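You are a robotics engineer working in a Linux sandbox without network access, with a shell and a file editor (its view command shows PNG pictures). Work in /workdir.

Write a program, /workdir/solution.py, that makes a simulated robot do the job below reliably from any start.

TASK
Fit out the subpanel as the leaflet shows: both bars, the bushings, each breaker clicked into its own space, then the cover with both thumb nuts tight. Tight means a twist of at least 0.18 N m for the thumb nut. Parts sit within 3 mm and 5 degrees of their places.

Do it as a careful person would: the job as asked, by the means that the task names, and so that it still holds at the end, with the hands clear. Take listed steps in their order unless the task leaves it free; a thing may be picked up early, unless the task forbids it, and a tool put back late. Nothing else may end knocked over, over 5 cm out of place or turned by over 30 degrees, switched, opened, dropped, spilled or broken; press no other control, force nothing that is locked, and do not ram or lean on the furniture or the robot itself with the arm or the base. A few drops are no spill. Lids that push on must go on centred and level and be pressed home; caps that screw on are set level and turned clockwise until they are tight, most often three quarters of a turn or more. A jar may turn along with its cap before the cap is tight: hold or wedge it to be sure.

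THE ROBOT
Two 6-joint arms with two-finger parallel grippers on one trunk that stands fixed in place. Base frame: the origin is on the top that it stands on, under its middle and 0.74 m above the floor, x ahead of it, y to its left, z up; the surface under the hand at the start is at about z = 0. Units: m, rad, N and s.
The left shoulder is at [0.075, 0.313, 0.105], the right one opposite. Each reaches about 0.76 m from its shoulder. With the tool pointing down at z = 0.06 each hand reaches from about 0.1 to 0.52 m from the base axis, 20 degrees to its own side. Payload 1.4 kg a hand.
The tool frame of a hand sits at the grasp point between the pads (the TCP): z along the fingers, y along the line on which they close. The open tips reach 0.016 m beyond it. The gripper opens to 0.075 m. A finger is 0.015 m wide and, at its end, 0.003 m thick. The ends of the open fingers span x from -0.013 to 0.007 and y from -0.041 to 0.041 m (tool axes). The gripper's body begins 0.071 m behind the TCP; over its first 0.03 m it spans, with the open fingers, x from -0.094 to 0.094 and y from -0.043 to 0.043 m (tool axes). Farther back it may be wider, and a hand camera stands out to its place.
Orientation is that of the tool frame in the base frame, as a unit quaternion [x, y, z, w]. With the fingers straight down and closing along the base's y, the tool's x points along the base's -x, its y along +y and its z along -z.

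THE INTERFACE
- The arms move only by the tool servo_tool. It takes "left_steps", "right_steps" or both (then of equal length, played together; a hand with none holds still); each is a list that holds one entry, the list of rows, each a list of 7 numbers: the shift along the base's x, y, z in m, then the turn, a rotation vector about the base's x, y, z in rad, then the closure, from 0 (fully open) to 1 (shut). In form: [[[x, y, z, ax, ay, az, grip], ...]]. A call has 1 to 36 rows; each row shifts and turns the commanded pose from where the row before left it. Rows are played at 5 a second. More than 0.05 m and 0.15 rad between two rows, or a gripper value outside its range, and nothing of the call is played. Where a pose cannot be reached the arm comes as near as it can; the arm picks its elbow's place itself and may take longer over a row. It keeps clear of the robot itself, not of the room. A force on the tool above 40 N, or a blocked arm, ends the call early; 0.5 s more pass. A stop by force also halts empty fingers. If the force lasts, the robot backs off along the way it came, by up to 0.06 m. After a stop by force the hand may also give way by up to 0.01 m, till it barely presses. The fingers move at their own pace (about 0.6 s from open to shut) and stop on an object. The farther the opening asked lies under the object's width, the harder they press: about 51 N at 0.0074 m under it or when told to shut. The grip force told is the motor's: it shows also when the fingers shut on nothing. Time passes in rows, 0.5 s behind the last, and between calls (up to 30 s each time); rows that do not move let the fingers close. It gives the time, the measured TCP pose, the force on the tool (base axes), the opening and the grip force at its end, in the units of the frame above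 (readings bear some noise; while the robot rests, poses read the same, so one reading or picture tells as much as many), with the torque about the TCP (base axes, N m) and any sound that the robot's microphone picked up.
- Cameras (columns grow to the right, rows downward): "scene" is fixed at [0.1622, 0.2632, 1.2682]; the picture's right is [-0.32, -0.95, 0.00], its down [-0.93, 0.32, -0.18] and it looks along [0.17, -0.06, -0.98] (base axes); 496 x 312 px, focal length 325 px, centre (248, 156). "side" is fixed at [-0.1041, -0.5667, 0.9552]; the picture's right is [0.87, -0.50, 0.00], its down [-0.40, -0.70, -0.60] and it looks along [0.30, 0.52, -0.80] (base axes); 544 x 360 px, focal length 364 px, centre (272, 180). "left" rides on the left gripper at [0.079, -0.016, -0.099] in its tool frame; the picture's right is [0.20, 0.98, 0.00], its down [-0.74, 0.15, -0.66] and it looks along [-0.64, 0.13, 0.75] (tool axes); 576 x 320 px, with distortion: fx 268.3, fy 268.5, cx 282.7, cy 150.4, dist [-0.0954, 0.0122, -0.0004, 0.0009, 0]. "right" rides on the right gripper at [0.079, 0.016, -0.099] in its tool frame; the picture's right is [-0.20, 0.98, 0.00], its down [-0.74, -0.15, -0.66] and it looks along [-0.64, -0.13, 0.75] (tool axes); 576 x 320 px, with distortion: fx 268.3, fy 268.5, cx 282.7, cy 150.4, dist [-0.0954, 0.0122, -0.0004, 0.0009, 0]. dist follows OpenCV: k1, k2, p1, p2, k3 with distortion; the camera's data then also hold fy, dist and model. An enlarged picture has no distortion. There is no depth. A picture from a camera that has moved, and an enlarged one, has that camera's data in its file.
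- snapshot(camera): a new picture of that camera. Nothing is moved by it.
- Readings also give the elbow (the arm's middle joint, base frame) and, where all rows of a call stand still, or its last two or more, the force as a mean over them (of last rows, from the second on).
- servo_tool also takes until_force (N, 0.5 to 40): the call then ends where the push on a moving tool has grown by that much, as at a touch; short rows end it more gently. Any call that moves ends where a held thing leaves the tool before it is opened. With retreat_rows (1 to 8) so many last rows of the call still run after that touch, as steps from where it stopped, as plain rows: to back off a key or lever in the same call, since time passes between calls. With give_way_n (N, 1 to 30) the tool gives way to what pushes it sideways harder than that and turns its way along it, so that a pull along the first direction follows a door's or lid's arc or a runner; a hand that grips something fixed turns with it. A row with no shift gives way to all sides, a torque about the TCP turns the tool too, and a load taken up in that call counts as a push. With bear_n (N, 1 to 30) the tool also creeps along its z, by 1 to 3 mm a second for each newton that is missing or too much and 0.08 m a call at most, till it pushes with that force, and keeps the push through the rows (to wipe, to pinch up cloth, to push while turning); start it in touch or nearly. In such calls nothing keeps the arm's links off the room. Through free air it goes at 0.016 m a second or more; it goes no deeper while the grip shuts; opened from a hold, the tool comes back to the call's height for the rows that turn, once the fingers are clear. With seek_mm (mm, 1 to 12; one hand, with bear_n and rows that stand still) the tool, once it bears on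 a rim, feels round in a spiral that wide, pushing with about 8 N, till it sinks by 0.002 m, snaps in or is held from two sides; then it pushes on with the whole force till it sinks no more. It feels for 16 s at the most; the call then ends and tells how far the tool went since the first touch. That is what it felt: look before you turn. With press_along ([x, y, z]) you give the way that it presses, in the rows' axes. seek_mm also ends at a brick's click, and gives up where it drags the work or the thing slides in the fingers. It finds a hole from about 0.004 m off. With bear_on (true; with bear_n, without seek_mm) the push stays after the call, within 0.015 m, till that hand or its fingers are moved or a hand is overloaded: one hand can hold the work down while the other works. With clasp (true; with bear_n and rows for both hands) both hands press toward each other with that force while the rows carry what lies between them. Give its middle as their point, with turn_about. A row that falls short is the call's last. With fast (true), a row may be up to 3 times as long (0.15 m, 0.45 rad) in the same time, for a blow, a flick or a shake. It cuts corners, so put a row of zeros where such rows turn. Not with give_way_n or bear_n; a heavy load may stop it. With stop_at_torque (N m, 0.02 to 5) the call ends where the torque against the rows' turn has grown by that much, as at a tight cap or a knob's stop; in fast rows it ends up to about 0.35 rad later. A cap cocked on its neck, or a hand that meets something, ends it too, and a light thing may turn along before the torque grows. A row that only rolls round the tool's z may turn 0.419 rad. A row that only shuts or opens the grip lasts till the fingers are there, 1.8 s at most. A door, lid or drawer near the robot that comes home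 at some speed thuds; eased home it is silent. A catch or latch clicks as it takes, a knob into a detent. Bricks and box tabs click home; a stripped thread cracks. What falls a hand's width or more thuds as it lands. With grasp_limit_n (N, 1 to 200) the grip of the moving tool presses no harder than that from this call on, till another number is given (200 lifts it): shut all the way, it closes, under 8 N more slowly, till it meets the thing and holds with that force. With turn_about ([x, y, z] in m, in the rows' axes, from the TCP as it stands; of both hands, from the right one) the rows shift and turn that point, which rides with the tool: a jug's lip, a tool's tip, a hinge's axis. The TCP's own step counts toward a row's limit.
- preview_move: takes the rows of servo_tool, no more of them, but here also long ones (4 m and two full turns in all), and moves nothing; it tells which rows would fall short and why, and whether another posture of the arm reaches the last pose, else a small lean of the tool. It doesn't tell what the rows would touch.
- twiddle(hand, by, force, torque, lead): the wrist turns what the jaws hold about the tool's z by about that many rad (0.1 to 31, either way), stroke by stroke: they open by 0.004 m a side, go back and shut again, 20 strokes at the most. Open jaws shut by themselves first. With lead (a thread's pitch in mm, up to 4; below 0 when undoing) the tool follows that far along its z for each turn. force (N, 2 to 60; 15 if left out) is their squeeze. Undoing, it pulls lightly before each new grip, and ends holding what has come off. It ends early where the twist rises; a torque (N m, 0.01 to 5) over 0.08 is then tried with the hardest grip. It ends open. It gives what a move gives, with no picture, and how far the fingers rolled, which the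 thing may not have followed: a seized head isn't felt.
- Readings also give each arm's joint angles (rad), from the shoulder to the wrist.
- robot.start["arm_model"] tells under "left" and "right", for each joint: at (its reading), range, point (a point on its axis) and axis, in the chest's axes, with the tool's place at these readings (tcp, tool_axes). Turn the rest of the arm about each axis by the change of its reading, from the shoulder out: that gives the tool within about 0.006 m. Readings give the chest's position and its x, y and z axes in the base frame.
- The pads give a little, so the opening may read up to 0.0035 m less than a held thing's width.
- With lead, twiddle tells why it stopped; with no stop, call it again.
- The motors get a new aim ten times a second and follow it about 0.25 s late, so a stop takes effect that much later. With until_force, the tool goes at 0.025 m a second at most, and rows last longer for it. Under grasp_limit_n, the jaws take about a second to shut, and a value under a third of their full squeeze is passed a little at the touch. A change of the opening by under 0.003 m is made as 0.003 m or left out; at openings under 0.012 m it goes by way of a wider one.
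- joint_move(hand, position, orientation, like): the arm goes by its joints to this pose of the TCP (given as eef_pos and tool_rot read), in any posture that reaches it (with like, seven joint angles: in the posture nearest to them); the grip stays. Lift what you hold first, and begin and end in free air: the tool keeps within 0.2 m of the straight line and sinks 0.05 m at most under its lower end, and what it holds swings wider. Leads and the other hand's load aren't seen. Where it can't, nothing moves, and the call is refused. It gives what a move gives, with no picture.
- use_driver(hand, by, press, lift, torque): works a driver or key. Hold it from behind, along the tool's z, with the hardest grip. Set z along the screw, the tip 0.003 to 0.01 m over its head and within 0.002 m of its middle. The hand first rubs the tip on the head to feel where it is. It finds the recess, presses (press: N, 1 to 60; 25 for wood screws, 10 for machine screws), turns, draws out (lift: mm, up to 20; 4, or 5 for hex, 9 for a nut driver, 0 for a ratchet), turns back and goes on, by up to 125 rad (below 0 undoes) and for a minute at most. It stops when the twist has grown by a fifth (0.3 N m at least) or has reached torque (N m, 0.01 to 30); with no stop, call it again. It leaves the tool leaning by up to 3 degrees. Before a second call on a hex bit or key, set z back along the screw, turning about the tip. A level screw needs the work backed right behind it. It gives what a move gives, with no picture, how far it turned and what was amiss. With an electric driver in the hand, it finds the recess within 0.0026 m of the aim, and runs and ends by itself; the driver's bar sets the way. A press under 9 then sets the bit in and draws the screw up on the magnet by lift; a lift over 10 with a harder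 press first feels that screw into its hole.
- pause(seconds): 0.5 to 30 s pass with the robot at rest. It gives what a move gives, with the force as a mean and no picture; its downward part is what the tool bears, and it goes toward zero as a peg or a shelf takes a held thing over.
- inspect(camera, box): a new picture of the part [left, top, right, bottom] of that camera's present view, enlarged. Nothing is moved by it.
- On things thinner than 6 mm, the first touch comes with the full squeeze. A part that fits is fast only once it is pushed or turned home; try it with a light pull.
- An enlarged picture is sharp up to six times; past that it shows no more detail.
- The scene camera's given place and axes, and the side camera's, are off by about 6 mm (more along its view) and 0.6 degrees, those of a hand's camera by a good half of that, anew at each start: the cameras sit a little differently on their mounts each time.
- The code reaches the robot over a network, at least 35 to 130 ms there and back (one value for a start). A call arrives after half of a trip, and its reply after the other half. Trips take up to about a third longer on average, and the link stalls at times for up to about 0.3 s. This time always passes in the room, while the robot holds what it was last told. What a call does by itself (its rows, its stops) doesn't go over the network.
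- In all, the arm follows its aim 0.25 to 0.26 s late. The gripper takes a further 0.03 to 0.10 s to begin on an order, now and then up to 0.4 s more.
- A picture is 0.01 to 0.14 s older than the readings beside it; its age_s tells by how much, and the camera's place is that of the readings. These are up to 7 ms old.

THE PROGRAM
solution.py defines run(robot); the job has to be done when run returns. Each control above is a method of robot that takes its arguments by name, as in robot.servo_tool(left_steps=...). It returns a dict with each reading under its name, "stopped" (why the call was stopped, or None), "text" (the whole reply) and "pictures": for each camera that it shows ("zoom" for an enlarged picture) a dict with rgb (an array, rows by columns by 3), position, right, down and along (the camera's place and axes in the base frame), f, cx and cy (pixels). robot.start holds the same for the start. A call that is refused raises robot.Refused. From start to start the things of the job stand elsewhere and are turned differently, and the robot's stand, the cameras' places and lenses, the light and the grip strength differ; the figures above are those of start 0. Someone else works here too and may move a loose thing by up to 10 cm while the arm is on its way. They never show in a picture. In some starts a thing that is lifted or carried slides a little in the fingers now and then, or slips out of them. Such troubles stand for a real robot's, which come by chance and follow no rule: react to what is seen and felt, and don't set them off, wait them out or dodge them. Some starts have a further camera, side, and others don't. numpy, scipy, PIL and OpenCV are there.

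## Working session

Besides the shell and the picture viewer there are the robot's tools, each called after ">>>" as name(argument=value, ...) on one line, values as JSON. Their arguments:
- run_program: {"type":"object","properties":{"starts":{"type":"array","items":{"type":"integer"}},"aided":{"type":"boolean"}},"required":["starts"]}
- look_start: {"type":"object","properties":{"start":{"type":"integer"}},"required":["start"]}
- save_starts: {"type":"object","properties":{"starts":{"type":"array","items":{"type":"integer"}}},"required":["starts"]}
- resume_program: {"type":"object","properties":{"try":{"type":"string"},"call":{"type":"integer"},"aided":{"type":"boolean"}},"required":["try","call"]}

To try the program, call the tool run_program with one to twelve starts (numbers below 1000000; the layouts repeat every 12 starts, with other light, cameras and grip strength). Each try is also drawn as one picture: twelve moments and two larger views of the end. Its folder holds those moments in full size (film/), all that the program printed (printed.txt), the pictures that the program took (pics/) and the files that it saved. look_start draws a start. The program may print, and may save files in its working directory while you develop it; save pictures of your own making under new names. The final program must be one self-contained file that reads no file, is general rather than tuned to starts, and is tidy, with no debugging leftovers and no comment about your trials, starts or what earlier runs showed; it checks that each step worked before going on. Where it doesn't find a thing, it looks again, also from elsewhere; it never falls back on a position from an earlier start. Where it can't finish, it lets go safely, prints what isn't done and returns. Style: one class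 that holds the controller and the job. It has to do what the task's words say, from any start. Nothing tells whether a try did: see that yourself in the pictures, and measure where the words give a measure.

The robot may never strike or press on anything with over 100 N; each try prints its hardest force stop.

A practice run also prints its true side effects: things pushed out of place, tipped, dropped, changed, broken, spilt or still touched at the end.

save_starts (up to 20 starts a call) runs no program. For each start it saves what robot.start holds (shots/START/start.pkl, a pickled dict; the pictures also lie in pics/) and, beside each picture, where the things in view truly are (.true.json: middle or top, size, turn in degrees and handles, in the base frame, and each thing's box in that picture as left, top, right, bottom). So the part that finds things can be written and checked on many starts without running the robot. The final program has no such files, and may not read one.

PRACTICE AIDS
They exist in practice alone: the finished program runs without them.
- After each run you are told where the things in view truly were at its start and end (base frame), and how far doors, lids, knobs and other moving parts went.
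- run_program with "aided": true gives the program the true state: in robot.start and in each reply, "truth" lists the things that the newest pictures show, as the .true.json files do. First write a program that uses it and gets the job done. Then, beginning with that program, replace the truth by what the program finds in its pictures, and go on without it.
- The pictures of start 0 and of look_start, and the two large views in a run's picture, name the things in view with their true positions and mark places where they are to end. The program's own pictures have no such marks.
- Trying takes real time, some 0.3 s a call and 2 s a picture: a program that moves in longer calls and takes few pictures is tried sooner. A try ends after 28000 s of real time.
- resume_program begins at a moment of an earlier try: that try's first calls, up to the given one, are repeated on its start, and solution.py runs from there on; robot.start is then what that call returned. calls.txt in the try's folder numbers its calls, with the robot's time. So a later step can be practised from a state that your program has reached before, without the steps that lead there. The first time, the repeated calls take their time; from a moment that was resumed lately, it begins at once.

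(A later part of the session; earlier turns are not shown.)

```bash
cd /workdir; cat src/h_job.py | head -400
```

```text
    # ------------------------------------------------------------ getting to know the room

    def look(self, source, first=()):
        v = self.picture(source)
        self.check(v, first)
        if source is self.scene or self.lacking(STOCK):
            self.search(v)
        return v

    def lacking(self, names):
        """Whether a thing was lost from its place, or one of these kinds is still to be found."""
        return any(t.lost for t in self.things) or any(self.missing(name) for name in names if name != "carton")

    def survey(self, names):
        """Look over the table from above until these kinds are found, with the arms out of the way if need be."""
        for swing in (None, 1.9, 0.6, 2.45, -0.3):
            for a in self.arms if swing is not None else ():
                if not a.held:
                    self.travel(a, self.parking(a, swing), alone=True)
            self.look(self.scene)
            if not self.lacking(names) or swing == 1.9 and self.box is not None and not self.busy:
                break

    def viewpoints(self, a, point):
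        """Postures with plenty of room, from which a hand's camera sees a point well."""
        azimuth, rng = np.arctan2(*(point - a.base[:3, 3])[1::-1]), np.random.default_rng(1)
        Q = rng.uniform([azimuth - 0.9, -0.5, 0.9, 0.2, -0.8, -1.9], [azimuth + 0.9, 0.9, 2.2, 1.36, 0.8, 1.9], (30000, 6))
        x, y, z = apply(inv(forward(a.base, Q) @ a.lens), point[None])[:, 0].T
        Q = Q[(z > 0.2) & (z < 0.38) & (np.abs(x / z) < 0.35) & (np.abs(y / z + 0.15) < 0.15) & (np.abs(Q[:, 0]) < 2.4)][:200]
        if not len(Q):
            return Q
        room, lowest = self.room(a, Q, OPEN, beside=self.parking(self.other(a)), most=0.05)
        return Q[(room > 0.04) & (lowest > 0.12)]

    def calibrate(self, a, count):
        """Look at the box from very different postures, to learn where the hand and its camera truly are."""
        Q, used = self.viewpoints(a, apply(self.box.T, self.box.kind.shape.centre)), []
        for n in range(count):
            far = np.min([norm((Q - q) * [1, 1.5, 1.5, 1.5, 1.5, 0.7], axis=1) for q in used], 0) if used else np.zeros(len(Q))
            used.append(Q[(far - 0.2 * np.abs(Q - self.posture(a)).max(1)).argmax()])
            self.travel(a, used[-1])
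            self.look(a) if n > 1 else self.check(self.picture(a))

    def look_over(self, point):
        """Look at a point on the table with the nearer free hand's camera."""
        for a in sorted(self.arms, key=lambda a: abs(norm(point - a.base[:3, 3]) - 0.38) + 0.1 * (norm(a.q - self.parking(a)) < 0.3)):
            Q = self.viewpoints(a, point)
            if len(Q) and not a.held:
                steep = (forward(a.base, Q) @ a.lens)[:, 2, 2]
                self.travel(a, Q[(steep + 0.15 * np.abs(Q - self.posture(a)).max(1)).argmin()])
                return self.look(a)

    def follow_hints(self, names):
        """Take a close look where things of these kinds may be, as long as they are missing."""
        for hint in sorted(self.hints, key=lambda h: -h.score)[:8]:
            if hint.kind.name in names and hint.kind.name not in BYSTANDERS and self.missing(hint.kind.name) and not hint.visited:
                hint.visited = True
                self.look_over(hint.T[:3, 3])

    def sweep(self, name):
        """Go over the table with the hands' cameras, from where a thing was last seen, until one of a kind is found."""
        start = next((t.T[:3, 3] for t in self.things if t.lost and t.kind.name == name), self.box.T[:3, 3]) * [1, 1, 0]
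        points = [p for p in grid(1600, 170) + start if -0.15 < p[0] < 0.72 and abs(p[1] - self.box.T[1, 3]) < 0.75]
        for point in sorted(points, key=lambda p: norm(p - start)):
            if not self.at_hand(name):
                self.look_over(point)
        hints = [hint for hint in self.hints if hint.kind.name == name and hint.close]
        if hints and not self.at_hand(name):
            self.hints.remove(hints[0])
            self.adopt(None, hints[0])

    def at_hand(self, name):
        """The things of a kind that are not yet fitted, and whose places are known."""
        return [t for t in self.things if t.kind.name == name and not t.lost and t.parent is not self.box]

    # ------------------------------------------------------------ taking and putting down

    def hover(self, a, T, opening=None):
        self.travel(a, self.over(a, T, HOVER, a.gap if opening is None else opening), opening, onward=[self.nearest(a, T)])

    def rise(self, a, height=HOVER):
        T = self.tool(a)
        top = forward(a.base, self.over(a, T, height, a.gap))
        if norm(top[:3, 3] - T[:3, 3] - height * way_out(T)) > 5 * MM:
            self.settle(a, forward(a.base, self.nearest(a, shifted(T, 0.8 * LIFT * way_out(T)))), 5 * MM)
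        self.settle(a, top, 5 * MM, speed=0.08)

    def corners_of(self, thing, grow=0.0):
        s = thing.kind.shape
        return apply(self.place_of(thing), s.corners + grow * np.sign(s.corners - s.centre))

    def as_planned(self, thing, planned):
        """Whether a thing lies about as a plan has it."""
        if thing.lost or thing not in self.things:
            raise RuntimeError(f"the {thing.kind.name} is not where it was")
        return max(np.divide(distance(thing.T, planned), (0.012, 10))) < 1

    def approach(self, a, thing, G, opening):
        """Hover over a tool pose on a thing and look. Tells whether it lies as was thought, with room for the hand.

        The pose counts as failed until the caller takes that back.
        """
        planned = thing.T
        self.banned.append((a, thing.T @ G))
        self.hover(a, thing.T @ G, opening)
        self.fade(thing.slot, 1, spread(1, 1, 0, 0, 0, 1.5))
        self.look(a, [thing])
        if self.as_planned(thing, planned) and thing.kind.name != "cover":
            self.observe(self.picture(a, self.corners_of(thing, 0.004)), thing)
        if not self.as_planned(thing, planned):
            self.banned.pop()
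            return False
        return np.isfinite(self.strain(a, thing, [thing.T], [NS(G=G, opening=opening)], slack=1.0)).all()

    def drag(self, a, thing, touch, shift):
        """Draw a thing over the table with a fingertip on its top."""
        if self.approach(a, thing, touch.G, touch.opening):
            T = thing.T @ touch.G
            self.settle(a, shifted(T, LIFT * way_out(T)), 2.5 * MM, 2, until_force=22)
            self.settle(a, shifted(T, 0.004 * UP), 1.2 * MM, 3)
            self.glide(a, shifted(T, -0.004 * UP), 0.015, until_force=7)
            start, aim = self.tool(a), self.reading_at(a, shifted(self.tool(a), shift))
            stopped = self.glide(a, shifted(start, shift), 0.03, bear_n=5, press_along=[0, 0, -1])
            moved = shifted(thing.T, (self.tool(a) - start)[:3, 3] * [1, 1, 0])
            self.hand_over(thing, None, moved, lying_spread(thing.kind, 6, 10))
            self.play(a, [a.read], None if stopped else aim)
            self.rise(a)
            self.look(a, [thing])

    def take(self, a, thing, g):
        """Pick a thing up by a grasp, unless a close look shows that it lies otherwise. Tells whether it is held as planned."""
        if not self.approach(a, thing, g.pick, g.opening):
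            return False
        k, T = thing.kind, thing.T @ g.pick
        for opening in np.minimum(g.opening + np.array([16, 10, 5]) * MM, OPEN) if not g.odd and k.name != "cover" else ():
            if self.room(a, self.nearest(a, T)[None], opening, thing)[0][0] > 3 * MM:
                a.opening = opening
                break
        self.settle(a, shifted(T, LIFT * way_out(T)), 2.5 * MM, 2, until_force=22)
        self.settle(a, shifted(T, 0.006 * way_out(T)), 1.5 * MM, 2, until_force=20)
        self.settle(a, T, 1.0 * MM, 2)
        self.set_fingers(a, 0.0)
        if not g.width - 0.005 < a.gap < g.opening - 0.004:
            self.let_go(a, g)
            raise RuntimeError(f"the fingers did not close on the {k.name}")
        self.hand_over(thing, a, self.tool(a) @ inv(g.G), spread(*[0.1] * 6))
        self.loosen(thing, spread(2.5, 0.3, 2.5, 1, 7, 1) if g.odd else spread(1.3, 0.2, 1.6, 0.5, 0.8, 0.5))
        thing.grasp = g
        self.banned.pop()
        self.rise(a, 0.03)
        self.look_at_load(a)
        return max(np.divide(distance(thing.T, inv(g.G)), (0.005, 4))) < 1

    def holds(self, a):
        """Whether the fingers still have their thing between them."""
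        if a.held and a.gap < a.held.grasp.width - 0.005:
            a.held.lost = True
            self.hand_over(a.held, None, self.place_of(a.held), spread(*[5] * 6))
        return a.held is not None

    def look_at_load(self, a, v=None):
        """See how the thing in a hand sits; it may have slid in the fingers, which only a close picture can settle."""
        thing, close, before = a.held, v is None, a.held.T
        if not self.holds(a):
            raise RuntimeError(f"the {thing.kind.name} has left the fingers")
        v = self.picture(a, self.corners_of(thing, 0.008)) if close else v
        self.loosen(thing, spread(0.4, 0.05, 0.4, 0.1, 0.5, 0.1))
        H, place, s = self.sensitivity(v, thing), self.place_of(thing), thing.kind.shape
        L = np.kron(np.eye(2), self.tool(a)[:3, :3]) @ lever(apply(thing.T, s.centre) - [0, 0, 0.01])
        still, slid = (track(v, thing.kind, place, H @ self.P @ H.T + spread(*[0.2] * 6) + L @ doubt @ L.T)
                       for doubt in (0 * SLIDE, SLIDE))
        if slid.match > still.match + 0.1 and slid.count > 0.5 * still.count:
            if not close:
                return self.look_at_load(a)
            self.hand_over(thing, a, slid.T, spread(*[0.2] * 6))
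            self.loosen(thing, spread(1.5, 0.2, 1.5, 0.5, 3, 0.5))
        self.observe(v, thing)
        if distance(thing.T, before)[1] > 25:
            raise RuntimeError(f"the {thing.kind.name} sits otherwise in the fingers")

    def let_go(self, a, grasp):
        self.set_fingers(a, grasp.opening)
        self.rise(a)

    def releases(self, a, places, slack, banned):
        """The tool poses that set the thing in a hand down at places most easily, and their costs."""
        grasps, thing = self.tipped(a.held), a.held
        costs = self.strain(a, thing, places, grasps, slack=slack, banned=banned) + [g.cost for g in grasps]
        if not np.isfinite(costs.min()):
            raise RuntimeError(f"there is no room to put the {thing.kind.name} down")
        tools = places @ np.array([g.G for g in grasps])[costs.argmin(1)]
        return shifted(tools, -apply(tools @ thing.T, thing.kind.shape.corners)[..., 2].min(1)[:, None] * UP), costs.min(1)

    def put_down(self, a, place):
        """Set the thing in a hand down on the table."""
        thing, T = a.held, self.releases(a, place[None], 1.0, self.banned)[0][0]
        self.banned.append((a, T))
        self.hover(a, T)
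        self.look(a)
        self.look_at_load(a)
        T, stand = self.releases(a, place[None], 2.0, self.banned[:-1])[0][0], STAND * (thing.kind.name == "cover")
        if self.room_round(thing, [place])[0] < 3 * MM:
            raise RuntimeError(f"something lies where the {thing.kind.name} was to go")
        self.settle(a, shifted(T, (stand + 0.010) * UP), 2.0 * MM, 2)
        self.settle(a, shifted(T, (stand + 0.003) * UP), 1.2 * MM, 2)
        self.glide(a, shifted(T, -1.0 * MM * UP), 0.02, until_force=10)
        self.banned.pop()
        doubt = 1.5 + distance(self.place_of(thing), place)[1] / 8
        self.hand_over(thing, None, settled(thing.kind, self.place_of(thing)), lying_spread(thing.kind, doubt, 1.3 * doubt))
        self.let_go(a, thing.grasp)

    def set_aside(self, a):
        """Put the thing in a hand down wherever it goes most easily."""
        spots, costs = self.free_spots(a.held)
        near = np.argsort(costs + np.abs(norm(spots - a.plate[:3, 3], axis=1) - 0.3))[:12]
        places = np.array([shifted(rz(yaw) @ rest, spots[i]) for i in near for rest in a.held.kind.rests for yaw in range(0, 360, 30)])
        height = apply(places, a.held.kind.shape.corners)[..., 2].max(1)
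        blocked = 100 * (self.room_round(a.held, places) < 0.01)
        self.put_down(a, places[(self.releases(a, places, 0.0, self.banned)[1] + 20 * height + blocked).argmin()])

    def fetch(self, name, seats):
        """Get a thing of a kind into a hand, held so that it can go into one of its seats (box frame)."""
        for _ in range(14):
            goals, held = [self.box.T @ seat for seat in seats], [a.held for a in self.arms if a.held]
            plans = [self.plan(t, goals, self.banned) for t in held or self.at_hand(name)]
            carry = min(filter(None, plans), key=lambda c: c.cost, default=None)
            if carry is None and held:
                self.set_aside(held[0].parent)
            elif carry is None:
                move = next(filter(None, map(self.plan_drag, self.at_hand(name))), None)
                if move is None:
                    self.banned.clear()
                    raise RuntimeError(f"no way was found to fetch a {name}")
                self.drag(move.arm, move.thing, move.touch, move.shift)
            elif held or self.take(carry.arm, carry.thing, carry.grasp):
                if carry.final:
                    return carry.arm, inv(self.box.T) @ carry.place
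                self.put_down(carry.arm, carry.place)
        raise RuntimeError(f"the {name} did not get into a fitting grasp")

    # ------------------------------------------------------------ fitting things into the box

    def held_at(self, a, seat, height, aside=(0, 0)):
        """The tool pose that holds a thing some height over its seat, and aside from it (mm)."""
        return self.box.T @ mm(*aside, height) @ seat @ inv(a.held.T)

    def misfit(self, thing, seat):
        """How far a thing is from a seat: shift (mm, box axes) and turn (degrees)."""
        T = inv(self.box.T) @ self.place_of(thing)
        return (T[:3, 3] - seat[:3, 3]) / MM, np.degrees(rotvec(T @ inv(seat)))

    def sight(self, a):
        """See the box and the thing in the hand in one picture."""
        v = self.picture(a)
        self.observe(v, self.box)
        self.look_at_load(a, v)

    def line_up(self, a, seat, entry):
        """Bring the thing in a hand to just over where it starts to enter its seat, clear of a neighbour."""
        aside = np.array([0, -5 if a.held.kind.cap else 0])
        lowest = self.held_at(a, seat, self.held_short(a.held.kind, a.held.grasp) / MM)
        self.banned.append((a, lowest))
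        self.travel(a, self.over(a, self.held_at(a, seat, entry, aside), 0.025, a.gap), onward=[self.nearest(a, lowest)])
        self.banned.pop()
        self.sight(a)
        self.settle(a, self.held_at(a, seat, entry + 7, aside / 2), 2 * MM, 2, until_force=20)
        self.settle(a, self.held_at(a, seat, entry + 3.5), 1.2 * MM, 2)

    def feel_height(self, a, error):
        """Learn from a touch that the thing in a hand is so much (mm) higher than was thought."""
        H = np.zeros((1, len(self.x)))
        H[0, a.held.slot][:3] = self.tool(a)[2, :3]
        self.loosen(a.held, spread(1, 0, 1, 0, 0, 0))
        self.sight(a)
        self.learn(H, np.array([error * MM]), H @ self.P @ H.T + (0.7 * MM) ** 2)

    def enter(self, a, seat, entry, height):
        """Lower the thing in a hand to a height (mm) over its seat; where it catches at the entry, try a little aside."""
        for aside in NUDGES:
            self.sight(a)
            self.settle(a, self.held_at(a, seat, entry + 2.7, aside), 0.6 * MM, 4)
            for force in (8, 10):
                self.glide(a, self.held_at(a, seat, height - 1, aside), 0.015, until_force=force)
                reached = self.misfit(a.held, seat)[0][2]
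                if reached < height + 2:
                    return
            if reached < entry - 6:
                return
            if a.held.kind.family in ("bar", "nut") and aside is NUDGES[0]:
                self.feel_height(a, entry - reached)
            self.settle(a, self.held_at(a, seat, entry + 3), 1.5 * MM, 3)
        raise RuntimeError(f"the {a.held.kind.name} does not go in")

    def press(self, a, force):
        """Press straight down up to a force or a snap, and ease off again. Tells whether it snapped."""
        for _ in range(12):
            stopped = self.play(a, [shifted(a.read, -2.5 * MM * UP)])
            if stopped or self.snapped or a.force[2] > force:
                break
        for _ in range(3):
            if a.force[2] > 5:
                self.play(a, [shifted(a.read, a.force[2] / 3.2 * MM * UP)])
        return self.snapped

    def sits(self, a, thing, seat):
        """See whether a thing that was let go sits in its seat."""
        v = self.picture(a)
        self.observe(v, self.box)
        seen = self.observe(v, thing).seen
        shift, angles = self.misfit(thing, seat)
        return bool(seen) and norm(shift) < 2.2 and norm(angles[:2 if thing.kind.name == "nut" else 3]) < 3.5

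    def push_home(self, a, thing, seat):
        """Press a bushing down with the tips of the shut fingers."""
        tips = pose(self.place_of(thing)[:3, 3], self.tool(a)[:3, :3]) @ mm(1, 0, -16)
        tips = shifted(tips, (26 + 6) * MM * UP)
        self.set_fingers(a, 0.0)
        self.settle(a, tips, 1.5 * MM, 3)
        self.glide(a, shifted(tips, -(7 + self.misfit(thing, seat)[0][2]) * MM * UP), 0.015, until_force=15)
        self.press(a, 15)
        self.rise(a)
        self.hand_over(thing, self.box, self.box.T @ seat, spread(0.7, 0.7, 4, 3, 3, 1))

    def install(self, a, seat):
        """Fit the thing in a hand into its seat, let go of it and check it."""
        thing, k = a.held, a.held.kind
        entry, short = ENTRY[k.family], self.held_short(k, thing.grasp) / MM
        self.line_up(a, seat, entry)
        self.snapped = False
        self.enter(a, seat, entry, short + (k.name == "nut"))
        if not short and k.name != "nut" and not self.press(a, 33 if k.cap else 15) and k.cap:
            self.rise(a, 0.02)
            raise RuntimeError(f"the {k.name} did not click in")
        self.hand_over(thing, self.box, self.box.T @ mm(z=short / 2) @ seat, spread(0.7, 0.7, 1.5 + short / 2, 1.5, 1.5, 1))
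        self.let_go(a, thing.grasp)
        done = self.sits(a, thing, seat)
        if not done and k.name == "bushing" and norm(self.misfit(thing, seat)[0][:2]) < 3:
            self.push_home(a, thing, seat)
            done = self.sits(a, thing, seat)
        if not done and not k.cap:
            self.hand_over(thing, None, self.place_of(thing), spread(*[2] * 6))
            raise RuntimeError(f"the {k.name} does not sit right")

    # ------------------------------------------------------------ screwing

    def stroke(self, nut, seat, grasp):
        """The arm that can turn a nut farthest at a time, the nut's pose in mid-stroke and half the stroke (degrees)."""
        places = seat @ rz(np.arange(0, 540, 6))
        costs = np.array([self.strain(a, nut, self.box.T @ places, [grasp])[:, 0] for a in self.arms])
        for half in range(13, 2, -1):
            sums = np.lib.stride_tricks.sliding_window_view(costs, 2 * half + 1, axis=1).sum(2)
            if np.isfinite(sums.min()):
                n, i = np.unravel_index(sums.argmin(), sums.shape)
                return self.arms[n], places[i + half], 6 * half
        raise RuntimeError("there is no room to turn the nut")

    def roll(self, a, centre, grasp, to, step, **options):
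        """Turn a grasp about a nut's axis to some angle, in steps (degrees). Tells why it was stopped, if it was."""
        now = np.degrees(rotvec(inv(self.box.T @ centre) @ self.tool(a) @ inv(grasp.G))[2])
        tools = self.box.T @ centre @ rz(np.linspace(now, to, int(abs(to - now) / step) + 2)) @ grasp.G
        origin, *poses = [self.reading_at(a, T) for T in tools]
        return self.play(a, poses, origin, **options)

    def screw(self, seat):
        """Run the nut on a post down with a light grip, and tighten it with the hardest one."""
        nut = min((t for t in self.things if t.kind.name == "nut"), key=lambda t: norm(self.misfit(t, seat)[0]))
        grasp = min(nut.kind.grasps, key=lambda g: g.fitting)
        a, centre, half = self.stroke(nut, seat, grasp)
        self.hover(a, self.box.T @ centre @ rz(half) @ grasp.G, grasp.opening)
        self.observe(self.picture(a), self.box)
        T = self.box.T @ centre @ rz(half) @ grasp.G
        self.settle(a, shifted(T, 0.022 * UP), 1.5 * MM, 3)
        self.settle(a, shifted(T, 0.003 * UP), 1.5 * MM, 2, until_force=15)
        turned, firm, hard = 0, 0, False
        while firm < 2 and turned < 10 * 360:
            self.settle(a, T, 1.5 * MM, 2)
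            self.set_fingers(a, 0.0 if hard else grasp.width - 0.004)
            if hard:
                stopped = self.roll(a, centre, grasp, max(half - 64, -half), 2, stop_at_torque=0.32 if turned < 8 * 360 else 0.24)
            else:
                stopped = self.roll(a, centre, grasp, -half, 13, stop_at_torque=0.12, fast=True)
            firm = firm + 1 if hard and stopped and "torque" in stopped else 0
            turned += 60 if hard or stopped else 2 * half
            hard = bool(stopped) or turned > 6 * 360 and not hard
            self.set_fingers(a, grasp.opening)
            self.roll(a, centre, grasp, half, 13, fast=True)
        self.hand_over(nut, self.box, self.box.T @ mm(z=1) @ seat, spread(0.5, 0.5, 3, 1, 1, 1))
        self.rise(a)
        if firm < 2 or not self.sits(a, nut, seat):
            raise RuntimeError("the nut is not tight")

    # ------------------------------------------------------------ the job

    def recover(self):
        """Get the hands up and clear after a step has gone wrong."""
        for a in self.arms:
            if a.astray:
                self.aim_anew(a)
            if not self.holds(a) and a.opening < 0.01 < a.gap:
```

```bash
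cd /workdir; cat src/h_job.py | tail -n +401; cat dev/harness.py dev/full.py dev/x7.py dev/sm.sh
```

```text
                self.set_fingers(a, 0.02)
            if self.room(a, self.posture(a)[None], a.gap)[0][0] < 0.005:
                self.glide(a, forward(a.base, self.nearest(a, shifted(self.tool(a), 0.03 * UP))))

    def persist(self, what, work, *arguments):
        """Try a piece of work until it is done. Tells whether it was."""
        self.banned = []
        for attempt in range(20):
            try:
                if attempt:
                    self.recover()
                work(*arguments)
                return True
            except (RuntimeError, np.linalg.LinAlgError, self.robot.Refused) as trouble:
                print(f"{what}: {str(trouble)[:110]}")
        return False

    def prepare(self):
        self.survey(STOCK)
        if self.box is None:
            raise RuntimeError("the box was not found")
        near = min(self.arms, key=lambda a: abs(a.base[1, 3] - self.box.T[1, 3]))
        self.calibrate(self.other(near), 6)
        self.calibrate(near, 8)
        self.busy = True
        if self.lacking(STOCK):
            self.survey(STOCK)
            self.follow_hints(STOCK)

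    def fit_out(self, name, seats):
        self.survey([name])
        self.follow_hints([name])
        if not self.at_hand(name):
            self.sweep(name)
        self.things = [t for t in self.things if not t.lost]
        self.install(*self.fetch(name, seats))

    def withdraw(self):
        """Put down what the hands still hold, and swing the arms clear."""
        for a in self.arms:
            if a.held:
                self.set_aside(a)
        for a in self.arms:
            self.travel(a, self.parking(a), alone=True)

    def work(self):
        tasks = [("finding the things", self.prepare)]
        for name, seats in steps():
            tasks.append((f"fitting the {name}", self.fit_out, name, seats))
            if name == "nut":
                tasks.append(("tightening the nut", self.screw, mm(z=-THREAD) @ seats[0]))
        while tasks and self.persist(*tasks[0]):
            tasks.pop(0)
        self.persist("withdrawing", self.withdraw)
        print("Not done: " + ", ".join(task[0] for task in tasks) if tasks else "The subpanel is fitted out.")


ENTRY = {"bar": 10, "bushing": RIM - NOTCH_SEAT, "breaker": 11, "cover": POST_TOP - RIM, "nut": POST_TOP - RIM - 2 - THREAD}
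NUDGES = [[0, 0], [0, 0], [1.2, 0], [-1.2, 0], [0, -1.2], [0, 1.2], [1.7, 1.7], [-1.7, -1.7], [1.7, -1.7], [-1.7, 1.7]]
SLIDE = spread(3, 0.1, 3, 0.3, 7, 0.3)


def steps():
    """The leaflet's steps: the kind of thing and the poses (box frame) in any of which it sits right."""
    def either_way(T):
        return [T @ rz(90), T @ rz(-90)]
    found = [("neutral bar", either_way(mm(BAR_X, BAR_Y, BAR_SEAT))), ("ground bar", either_way(mm(BAR_X, -BAR_Y, BAR_SEAT)))]
    found += [("bushing", either_way(mm(WALL_X, y, NOTCH_SEAT))) for y in NOTCHES]
    left = 4 * PITCH
    for colour in BREAKERS:
        width = PITCH * (2 if colour == "orange" else 1)
        found.append((colour + " breaker", [mm(RAIL_X, left - width / 2, RAIL_TOP)]))
        left -= width
    return found + [("cover", [mm(z=RIM)])] + [("nut", [mm(POST_X, y, RIM + 2 + THREAD) @ rz(yaw) for yaw in range(0, 360, 45)])
                                                for y in (POST_Y, -POST_Y)]


def run(robot):
    Fitter(robot).work()
import pickle, time, os, traceback, json
np.set_printoptions(precision=4, suppress=True, linewidth=200)
def _f(x, n=1): return '[' + ' '.join('%.*f' % (n, v) for v in np.ravel(x)) + ']'
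def _p(x): return _f(np.asarray(x)[:3] / MM) + _f(np.degrees(np.asarray(x)[3:]))
def _short(k): return ''.join(w[:2] for w in k.name.split())
_print = print
def print(*a, **k):
    if 'file' in k or __name__ == '__main__' or str(a[0]).startswith(('Not', 'The', 'EXC', 'FAILED', '>')): _print(*a, **k)
class Spy:
    def __init__(s, robot): s._r = robot; s.start = robot.start; s.Refused = robot.Refused; s.calls = 0; s.truth = None; s.pics = 0
    def __getattr__(s, name):
        def call(**kw):
            s.calls += 1; r = getattr(s._r, name)(**kw); s.pics += name == 'inspect'
            if r.get('truth') is not None: s.truth = r['truth']
            return r
        return call
class _P(pickle.Pickler):
    def persistent_id(s, o): return o.name if isinstance(o, NS) and hasattr(o, 'yaws') else None
class _U(pickle.Unpickler):
    def persistent_load(s, n): return KINDS[n]
class Dev(Fitter):
    SAVE, LIMIT, SAME = True, 2600, 6
    def __init__(self, robot, state=None):
        self.out = open('log.txt', 'w'); self.t0 = time.time(); self.shown = None; self.npic = 0; spy = Spy(robot)
        if state:
            d = _U(open(state, 'rb')).load(); spy.calls = d.pop('calls'); self.__dict__.update(d); self.robot = spy; [vars(a).setdefault('astray', False) for a in self.arms]; vars(self).setdefault('hints', [])
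        else: super().__init__(spy)
    def log(self, *a):
        print('%4d %5.0f' % (self.robot.calls, self.reply.get('time_s', -1)), *a, file=self.out, flush=True)
    def mark(self, tag):
        self.flush(); d = {k: v for k, v in self.__dict__.items() if k not in ('out', 'robot', 'shown', 't0', 'npic', 'persist')}
        d['reply'] = {k: v for k, v in self.reply.items() if k != 'pictures'}; d['calls'] = self.robot.calls
        _P(open('state_%d.pkl' % self.robot.calls, 'wb')).dump(d); self.log('== MARK', tag, 'real %.0f cpu %.0f pics %d rss %d' % (time.time() - self.t0, time.process_time(), self.robot.pics, __import__('resource').getrusage(0).ru_maxrss / 1000))
    def flush(self):
        if self.shown is not None:
            n, v, marks = self.shown; self.shown = None; sc = 1 if v.source is self.scene else 1.5
            im = cv2.resize(v.rgb[..., ::-1], None, fx=sc, fy=sc, interpolation=cv2.INTER_CUBIC)
            cs, _ = cv2.findContours(v.blind, cv2.RETR_LIST, cv2.CHAIN_APPROX_SIMPLE); cv2.polylines(im, [(c * sc).astype(np.int32) for c in cs], True, (255, 128, 0), 1)
            for uv, col in marks:
                for u in uv: cv2.circle(im, tuple(np.round(((u + .5) * sc - .5) * 8).astype(int)), 5, col, -1, cv2.LINE_AA, 3)
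            cv2.putText(im, str(n), (4, 16), 0, 0.55, (255, 0, 255), 2); os.makedirs('ov', exist_ok=True); cv2.imwrite('ov/%d.jpg' % n, im, [cv2.IMWRITE_JPEG_QUALITY, 88])
    def picture(self, source, around=None):
        self.flush(); v = super().picture(source, around); self.shown = (self.robot.calls, v, [])
        self.log('PIC', source.name, 'f %.0f' % v.f)
        if self.SAVE:
            os.makedirs('raw', exist_ok=True)
            _P(open('raw/%d.pkl' % self.robot.calls, 'wb')).dump(dict(jpg=cv2.imencode('.jpg', v.rgb, [cv2.IMWRITE_JPEG_QUALITY, 97, cv2.IMWRITE_JPEG_SAMPLING_FACTOR, cv2.IMWRITE_JPEG_SAMPLING_FACTOR_444])[1], T=v.T, f=v.f, c=v.c, blind=cv2.imencode('.png', v.blind)[1], source=source.name,
                tool=None if source is self.scene else self.tool(source), gap=getattr(source, 'gap', 0), truth=self.robot.truth,
                things=[(t.kind, self.place_of(t), 'table' if t.parent is None else 'box' if t.parent is self.box else 'hand', (lambda H: H @ self.P @ H.T)(self.sensitivity(v, t))) for t in self.things]))
        return v
    def true_error(self, thing):
        c = apply(self.place_of(thing), thing.kind.shape.centre); tr = [t for t in self.robot.truth or [] if thing.kind.name in t['name'].replace('double ', '')]
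        if not tr: return ''
        t = min(tr, key=lambda t: norm(c - t['centre'])); return 'true-err ' + _f((c - t['centre']) / MM, 0) + ' tilt %s' % t['tilt']
    def observe(self, v, thing):
        old, eye = self.place_of(thing), v.T; f = super().observe(v, thing); s = thing.kind.shape
        if distance(old, self.place_of(thing))[1] > 150: self.log('  FLIP', thing.kind.name); return f
        if f.count:
            w = NS(**{**vars(v), 'T': eye}); self.shown and self.shown[2].append((pixels(w, apply(f.T, s.edge[seen_edges(w, s, f.T, self.covering(w, thing))])), (0, 255, 0) if f.seen else (0, 0, 255)))
            j = getattr(f, 'verdict', None)
            self.log('  obs', _short(thing.kind), 'T' if thing.parent is None else 'B' if thing.parent is self.box else 'H', f.seen, 'n%d m%.2f s%.0f' % (f.count, f.match, getattr(f, 'surprise', -1)), _p(apart(s, f.T, old)), 'j%.2f sh%.2f' % (j.score, j.shown) if j else '', self.true_error(thing))
        return f
    def play(self, a, poses, origin=None, **o):
        r0 = a.read; r = super().play(a, poses, origin, **o); pickle.dump((a.name, r0, np.array(poses[-3:]), a.read, a.force, r, o), open('moves.pkl', 'ab')); txt = self.reply['text']
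        odd = [l for l in txt.split('\n') if not l.startswith(('left', 'right', 'time_s', 'chest', 'truth', 'stopped'))]
        self.log('  mv', a.name[0], len(poses), _f(self.tool(a)[:3, 3] / MM), 'miss', _p(np.r_[a.read[:3, 3] - poses[-1][:3, 3], rotvec(a.read @ inv(poses[-1]))]), 'F', _f(a.force, 0), 'gap %.1f' % (a.gap / MM), 'tz %.2f' % self.reply[a.name + '_ft_torque'][2] if 'stop_at_torque' in o else '', o or '', (r or '')[:90], ' '.join(odd)[:300])
        if not r and not o and distance(a.read, poses[-1])[0] > 0.008 and a.force[2] < 8: self.log('  TEXT', _f(a.q, 3), _f(self.reply[a.name + '_joint angles'], 3), [l[:400] for l in txt.split('\n') if not l.startswith(('left_', 'right_', 'time_s', 'chest', 'truth'))])
        if r and 'left the tool' in r: self.log('DROP', a.held and a.held.kind.name, _f(self.tool(a)[:3, 3] / MM, 0), 'box', _f(self.box.T[:2, 3] / MM, 0), r[:20], 'of', len(poses))
        return r
    def take(self, a, thing, g):
        self.log('TAKE', thing.kind.name, a.name, 'axis', g.axis, 'odd' * g.odd, 'lean %.0f' % np.degrees(np.arccos(np.clip(-(self.place_of(thing) @ g.pick)[2, 2], -1, 1))), _f(self.place_of(thing)[:3, 3] / MM, 0))
        r = super().take(a, thing, g); self.log('  in hand vs grasp', _p(untwist(thing.T @ g.G))) if r else self.log('  REPLAN'); return r
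    def drag(self, a, thing, touch, shift):
        self.log('DRAG', thing.kind.name, a.name, _f(thing.T[:3, 3] / MM, 0), _f(shift / MM, 0), 'z', _f((thing.T @ touch.G)[:3, 2], 2)); super().drag(a, thing, touch, shift); self.log('  DRAGGED', _f(thing.T[:3, 3] / MM, 0), thing.lost)
    def held_back(self, a, Q):
        r = super().held_back(a, Q); r and self.log('  HELDBACK', r, 'of', len(Q), 'leeway %.1f' % (self.leeway(a, Q).min() / MM)); return r
    def put_down(self, a, place):
        self.log('PUT', _f(place[:3, 3] / MM, 0)); super().put_down(a, place)
    def where(self, thing, seat, tag=''):
        d, r = self.misfit(thing, seat); self.log('  FIT', tag, _f(d), _f(r))
    def enter(self, a, seat, entry, height):
        self.where(a.held, seat, 'lined'); super().enter(a, seat, entry, height); self.where(a.held, seat, 'entered')
    def press(self, a, force):
        r = super().press(a, force); self.log('  PRESS', r); return r
    def sits(self, a, thing, seat):
        r = super().sits(a, thing, seat); self.where(thing, seat, 'sits %s' % r); return r
    def hand_over(self, thing, parent, place, doubt):
        if parent is thing.parent and parent in self.arms: self.log('  SLID', _p(apart(thing.kind.shape, place, self.place_of(thing))))
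        super().hand_over(thing, parent, place, doubt)
    def adopt(self, v, found):
        self.log('  ADOPT', found.kind.name, _f(found.T[:3, 3] / MM, 0), 'up', _f(found.T[2, :3]), 'score %.2f' % found.score); super().adopt(v, found)
    def recover(self):
        if self.reply['time_s'] > self.LIMIT: raise TimeoutError('dev limit')
        self.log('RECOVER'); super().recover()
    def persist(self, what, work, *args):
        def logged(*a):
            try: work(*a)
            except Exception as e:
                self.log('!! TROUBLE', what, repr(e)[:300]); seen.append(repr(e))
                if len(seen) >= self.SAME and len(set(seen[-self.SAME:])) == 1: raise StopIteration
                raise
        self.log('STEP', what); seen = []
        try: r = super().persist(what, logged, *args)
        except StopIteration: r = False
        self.mark('done ' + what if r else 'FAILED ' + what); return r
    def cal(self):
        for a in self.arms: l = self.x[a.slot]; self.log('CAL', a.name, _f(np.degrees(l[:10]), 2), _p(l[BASE]), _p(l[MOUNT]))
        self.log('CAL scene', _p(self.x[self.scene.slot]), 'box', _p(untwist(self.box.T)))
def guarded(body, robot, state=None):
    F = Dev(robot, state)
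    try: body(F)
    except Exception as e:
        F.log(traceback.format_exc()); print('EXC', repr(e)[:200])
    F.mark('end')
def body(F):
    persist = F.persist; failed = []
    def go_on(what, work, *args):
        if what.startswith('tight') and failed and 'nut' in failed[-1] or what.endswith('nut') and any('cover' in f for f in failed): return True
        if not persist(what, work, *args):
            print('FAILED', what); failed.append(what)
            if any(a.held for a in F.arms): persist('withdraw', F.withdraw)
        return True
    F.persist = go_on
    try: F.work()
    finally: del F.persist; F.cal()
def run(robot): guarded(body,robot)
def body(F):
    F.SAME=15
    def one():
        th=min(F.at_hand('nut'),key=lambda t:t.T[0,3]); m=F.plan_drag(th); F.drag(m.arm,m.thing,m.touch,m.shift)
        a=F.arms[1]; c=F.plan(th,[F.box.T@s for s in steps()[-1][1]]); F.take(c.arm,th,c.grasp); F.set_aside(c.arm)
    F.persist('drag',one)
def run(robot): guarded(body,robot,'/workdir/runs/033_start142/state_105.pkl')
#!/bin/bash
# summary of a run: repeated troubles are counted
for d in "$@"; do for f in /workdir/runs/$d*/log.txt; do echo "== $f"; grep -h "TROUBLE\|DROP\|FLIP\|FAILED\|SLID\|MARK end\|Traceback\|sits False" $f | sed 's/!! TROUBLE //; s/fitting the //; s/RuntimeError//; s/== MARK //' | cut -c1-${W:-120} | awk '{k=$0; sub(/^ *[0-9]+ +[0-9]+ /,"",k); if(k==p){n++}else{if(n)printf(" x%d",n+1); if(NR>1)print ""; printf("%s",$0); n=0}; p=k} END{if(n)printf(" x%d",n+1); print ""}' | head -${N:-25}; done; done
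```

```bash
cd /workdir; tail -n 8 src/f_sense.py; head -n 145 src/g_move.py
```

```text
        for cover in [t for t in self.loose() if t.kind.name == "cover" and not t.lost and not self.slats.any()]:
            cells = np.stack(np.meshgrid(*map(np.arange, TABLE_CELLS), indexing="ij"), -1) * CELL + TABLE_CORNER
            points = np.dstack([cells, np.full(TABLE_CELLS, 0.008)])
            local = np.abs(apply(inv(cover.T), points))
            brown = lookup(v.odds, COLOURS.index("brown"), pixels(v, points)) > 0.3
            brown = cv2.morphologyEx(brown.astype(np.uint8), cv2.MORPH_OPEN, np.ones((2, 2), np.uint8))
            self.slats = (brown & (norm(local, axis=2) < 0.35) | (local[..., :2] < (0.097, 0.147)).all(-1)).astype(np.uint8)
            self.to_slats = cv2.distanceTransform(1 - self.slats, cv2.DIST_L2, 5) * CELL

    # ------------------------------------------------------------ room to move

    def other(self, a):
        return self.arms[a is self.arms[0]]

    def obstacles(self, skip=None):
        return ([(t.kind.shape, self.place_of(t), BYSTANDERS.get(t.kind.name, 0)) for t in self.things
                 if t is not skip and (t.parent is None or t.parent is self.box)]
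                + [(FOOT, a.plate, 0) for a in self.arms])

    def over_slats(self, points):
        i, j = np.moveaxis(np.rint((points[..., :2] - TABLE_CORNER) / CELL).astype(int).clip(0, np.array(TABLE_CELLS) - 1), -1, 0)
        return np.hypot(self.to_slats[i, j], np.maximum(points[..., 2] - 0.012, 0))

    def leeway(self, a, postures, beside=None):
        """For postures of an arm, how far it stays from where the robot's guard against itself would hold it back."""
        b = self.other(a)
        read = [[arm.plate] + links(arm.plate, q - bend(arm.plate, q, self.x[arm.slot]))
                for arm, q in ((a, postures), (b, self.posture(b) if beside is None else beside))]
        return from_guard(a.name, *read)

    def room(self, a, postures, gap, skip=None, beside=None, most=0.025):
        """For postures of an arm, the least room that is left round it, and the height of its lowest point.

        The thing named by skip is left out, whether it lies or is held; beside is the other arm's posture.
        """
        frames, b, leeway = self.skeleton(a, postures), self.other(a), self.leeway(a, postures, beside)
        local, needs = hand_points(a.name, gap)
        points, bodies, own = apply(frames[6], local), capsules(frames), as_room(leeway)
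        if a.held and a.held is not skip:
            skin = apply(a.held.T, a.held.kind.skin)
            own = np.minimum(own, (from_capsules(apply(frames[6], skin), bodies[:3] + POLE) - 0.02 * norm(skin, axis=1)).min(1))
            points, needs = np.concatenate([points, apply(frames[6], skin)], 1), np.r_[needs, 0.02 * norm(skin, axis=1)]
        lowest = (points[..., 2] - needs).min(1)
        balls = [(p + t * (q - p), radius + 0.008) for p, q, radius in bodies[3:] for t in (0.33, 0.67, 1)]
        points = np.concatenate([points, np.stack([p for p, _ in balls], 1)], 1)
        needs = np.r_[needs, [radius for _, radius in balls]]
        theirs = self.skeleton(b, self.posture(b) if beside is None else beside)
        theirs = capsules(theirs)[2:] + [(theirs[5][:3, 3], theirs[6][:3, 3], 0.11)]
        around = np.minimum(from_capsules(points, theirs) - 0.005 - needs, 3 * (points[..., 2] - needs))
        if skip is None or skip.kind.name != "cover":
            around = np.minimum(around, self.over_slats(points) - needs)
        return np.min([own, around.min(1), clearance(self.obstacles(skip), points, needs, most)], 0), lowest

    def nearest(self, a, T):
        """The posture that brings the tool to a place, leaning from the pose as far as the joints need it."""
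        offsets, q = self.x[a.slot][OFFSETS], inverse(a.base, T)[0]
        low, high = JOINT_LOW + offsets + [0.05, 0.05, 0.45, 0.05, 0.05, 0.05], upper_limits(q[2]) + offsets - 0.05
        if (q > low).all() and (q < high).all():
            return q
        return least_squares(lambda q: untwist(inv(T) @ forward(a.base, q)) * np.repeat([60, 1], 3),
                             q.clip(low + 0.01, high - 0.01), bounds=(low, high), max_nfev=30).x

    def over(self, a, T, height, gap):
        """A posture some height over a tool pose, and farther from the arm's base if there is more room there."""
        out = (T[:3, 3] - a.plate[:3, 3]) * [1, 1, 0]
        Q = np.array([self.nearest(a, shifted(T, height * way_out(T) + step * MM * out / norm(out))) for step in (0, 10, 20, 35)])
        return Q[self.room(a, Q, gap, beside=self.parking(self.other(a)), most=3 * MM)[0].round(5).argmax()]

    def clear_way(self, a, corners, gap):
        """Postures along straight lines between some, if they keep clear of everything and, far from the ends, high."""
        way = np.vstack([corners[0]] + [np.linspace(p, q, int(np.abs(q - p).max() / 0.025) + 2)[1:] for p, q in zip(corners, corners[1:])])
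        T = forward(a.base, way)
        gone = np.r_[0, np.cumsum(norm(np.diff(T[:, :3, 3], axis=0), axis=1) + 0.05 * norm(np.diff(way, axis=0), axis=1))]
        i = np.unique(np.r_[np.searchsorted(gone, np.arange(0, gone[-1], 0.012)), len(way) - 1])
        room, lowest = self.room(a, way[i], gap)
        from_ends = np.array([gone[i], gone[-1] - gone[i]])
        need_room = np.minimum(room[[0, -1], None] - 0.002 - 0.3 * np.maximum(room[[0, -1], None], 0) + 0.12 * from_ends, 0.015).min(0)
        need_height = np.minimum(lowest[[0, -1], None] - 0.012 + 0.45 * from_ends, 0.078).min(0)
        return way if (room >= need_room).all() and (lowest >= need_height).all() else None

    def held_back(self, a, postures):
        """How many of some postures in a row are still ahead where the robot would hold the arm back, if it would."""
        if self.leeway(a, postures).min() < 0.02:
            text = self.robot.preview_move(**self.rows(a, [a.read] + [self.reading_for(a, q) for q in postures]))["text"]
            short = re.search(r"row (\d+): the arm would meet", text)
            return short and len(postures) + 1 - int(short[1])

    def route(self, a, goal, gap, onward=()):
        """A clear way to a posture, from which the arm can go onward: straight, lifted at the ends, or higher up."""
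        ends, rng = (self.posture(a), goal), np.random.default_rng(0)
        if self.room(a, goal[None], gap)[0][0] < -2 * MM:
            raise RuntimeError(f"the {a.name} arm has no room where it is to go")
        first, last = ([q] + [self.nearest(a, shifted(forward(a.base, q), dz * UP)) for dz in (0.025, 0.05, 0.08)] for q in ends)
        trials = [first[:i] + last[:j][::-1] for i, j in ((1, 1), (2, 2), (3, 3), (4, 4), (1, 3), (3, 1), (2, 4), (4, 2))]
        for share, i, j in [(share, i, j) for share in (0.4, 1) for i, j in ((3, 3), (1, 1), (4, 4), (1, 4), (4, 1))]:
            raised = [q + share * (np.r_[q[0], RAISED, 0, q[5]] - q) for q in (first[i - 1], last[j - 1])]
            trials.append(first[:i] + raised + last[:j][::-1])
        for _ in range(60):
            i, j = rng.integers(1, 5, 2)
            middle = (ends[0] + ends[1]) / 2
            raised = [np.r_[q[0], RAISED, 0, q[5]] + rng.normal(size=6) * [0.3, 0.3, 0.3, 0.3, 0.3, 0.5]
                      for q in (ends if rng.random() < 0.6 else [middle])]
            trials.append(first[:i] + [q.clip(JOINT_LOW + 0.17, JOINT_HIGH - 0.17) for q in raised] + last[:j][::-1])
        for corners in trials:
            way = self.clear_way(a, corners, gap)
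            if way is not None:
                held_back = self.held_back(a, np.vstack([way[::1 + len(way) // 28], goal, *onward]))
                if held_back is None:
                    return way
                if held_back <= len(onward) + 1:
                    break
        raise RuntimeError(f"the {a.name} arm finds no clear way")

    # ------------------------------------------------------------ moving

    @staticmethod
    def rows(a, poses):
        grip = float(np.clip(1 - a.opening / OPEN, 0, 1))
        return {a.name + "_steps": [[[*map(float, B[:3, 3] - A[:3, 3]), *map(float, rotvec(B @ inv(A))), grip]
                                     for A, B in zip(poses, poses[1:])]]}

    def play(self, a, poses, origin=None, **options):
        """Lead the tool through poses, as its readings go. Tells why it was stopped, if it was.

        The rows start from the last reading, which makes up for how far the tool had trailed, or from an origin.
        """
        poses = [a.read if origin is None else origin, *poses]
        for first in range(0, len(poses) - 1, 36):
            self.read(self.robot.servo_tool(**self.rows(a, poses[first:first + 37]), **options))
            if self.reply["stopped"]:
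                break
        return self.reply["stopped"]

    def reading_for(self, a, q):
        """What the tool's pose reads when the joints truly stand at q."""
        learnt = self.x[a.slot]
        return forward(a.plate, q - bend(a.plate, q - bend(a.plate, q, learnt), learnt))

    def travel(self, a, goal, opening=None, alone=False, onward=()):
        """Go to a posture by a clear way, after the other arm has made room."""
        b = self.other(a)
        if not alone and np.abs(self.posture(b) - self.parking(b)).max() > 0.15:
            self.travel(b, self.parking(b), alone=True)
        if opening is not None and opening < a.opening - 0.003:
            self.set_fingers(a, opening)
        way = self.route(a, goal, a.gap if opening is None else opening, onward)
        a.opening = a.opening if opening is None or a.gap < opening else opening
        T = forward(a.base, way)
        effort = np.r_[0, np.cumsum(np.max([norm(np.diff(T[:, :3, 3], axis=0), axis=1) / 0.042, norm(rotvec(T[1:] @ inv(T[:-1])), axis=1) / 0.13,
                                            np.abs(np.diff(way, axis=0)).max(1) / 0.16], 0) + 1e-9)]
        rows = int(effort[-1]) + 5
        pace = np.minimum(np.minimum(np.arange(rows), np.arange(rows)[::-1]) * 0.3 + 0.2, 1)
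        at = np.cumsum(pace) / pace.sum() * effort[-1]
```

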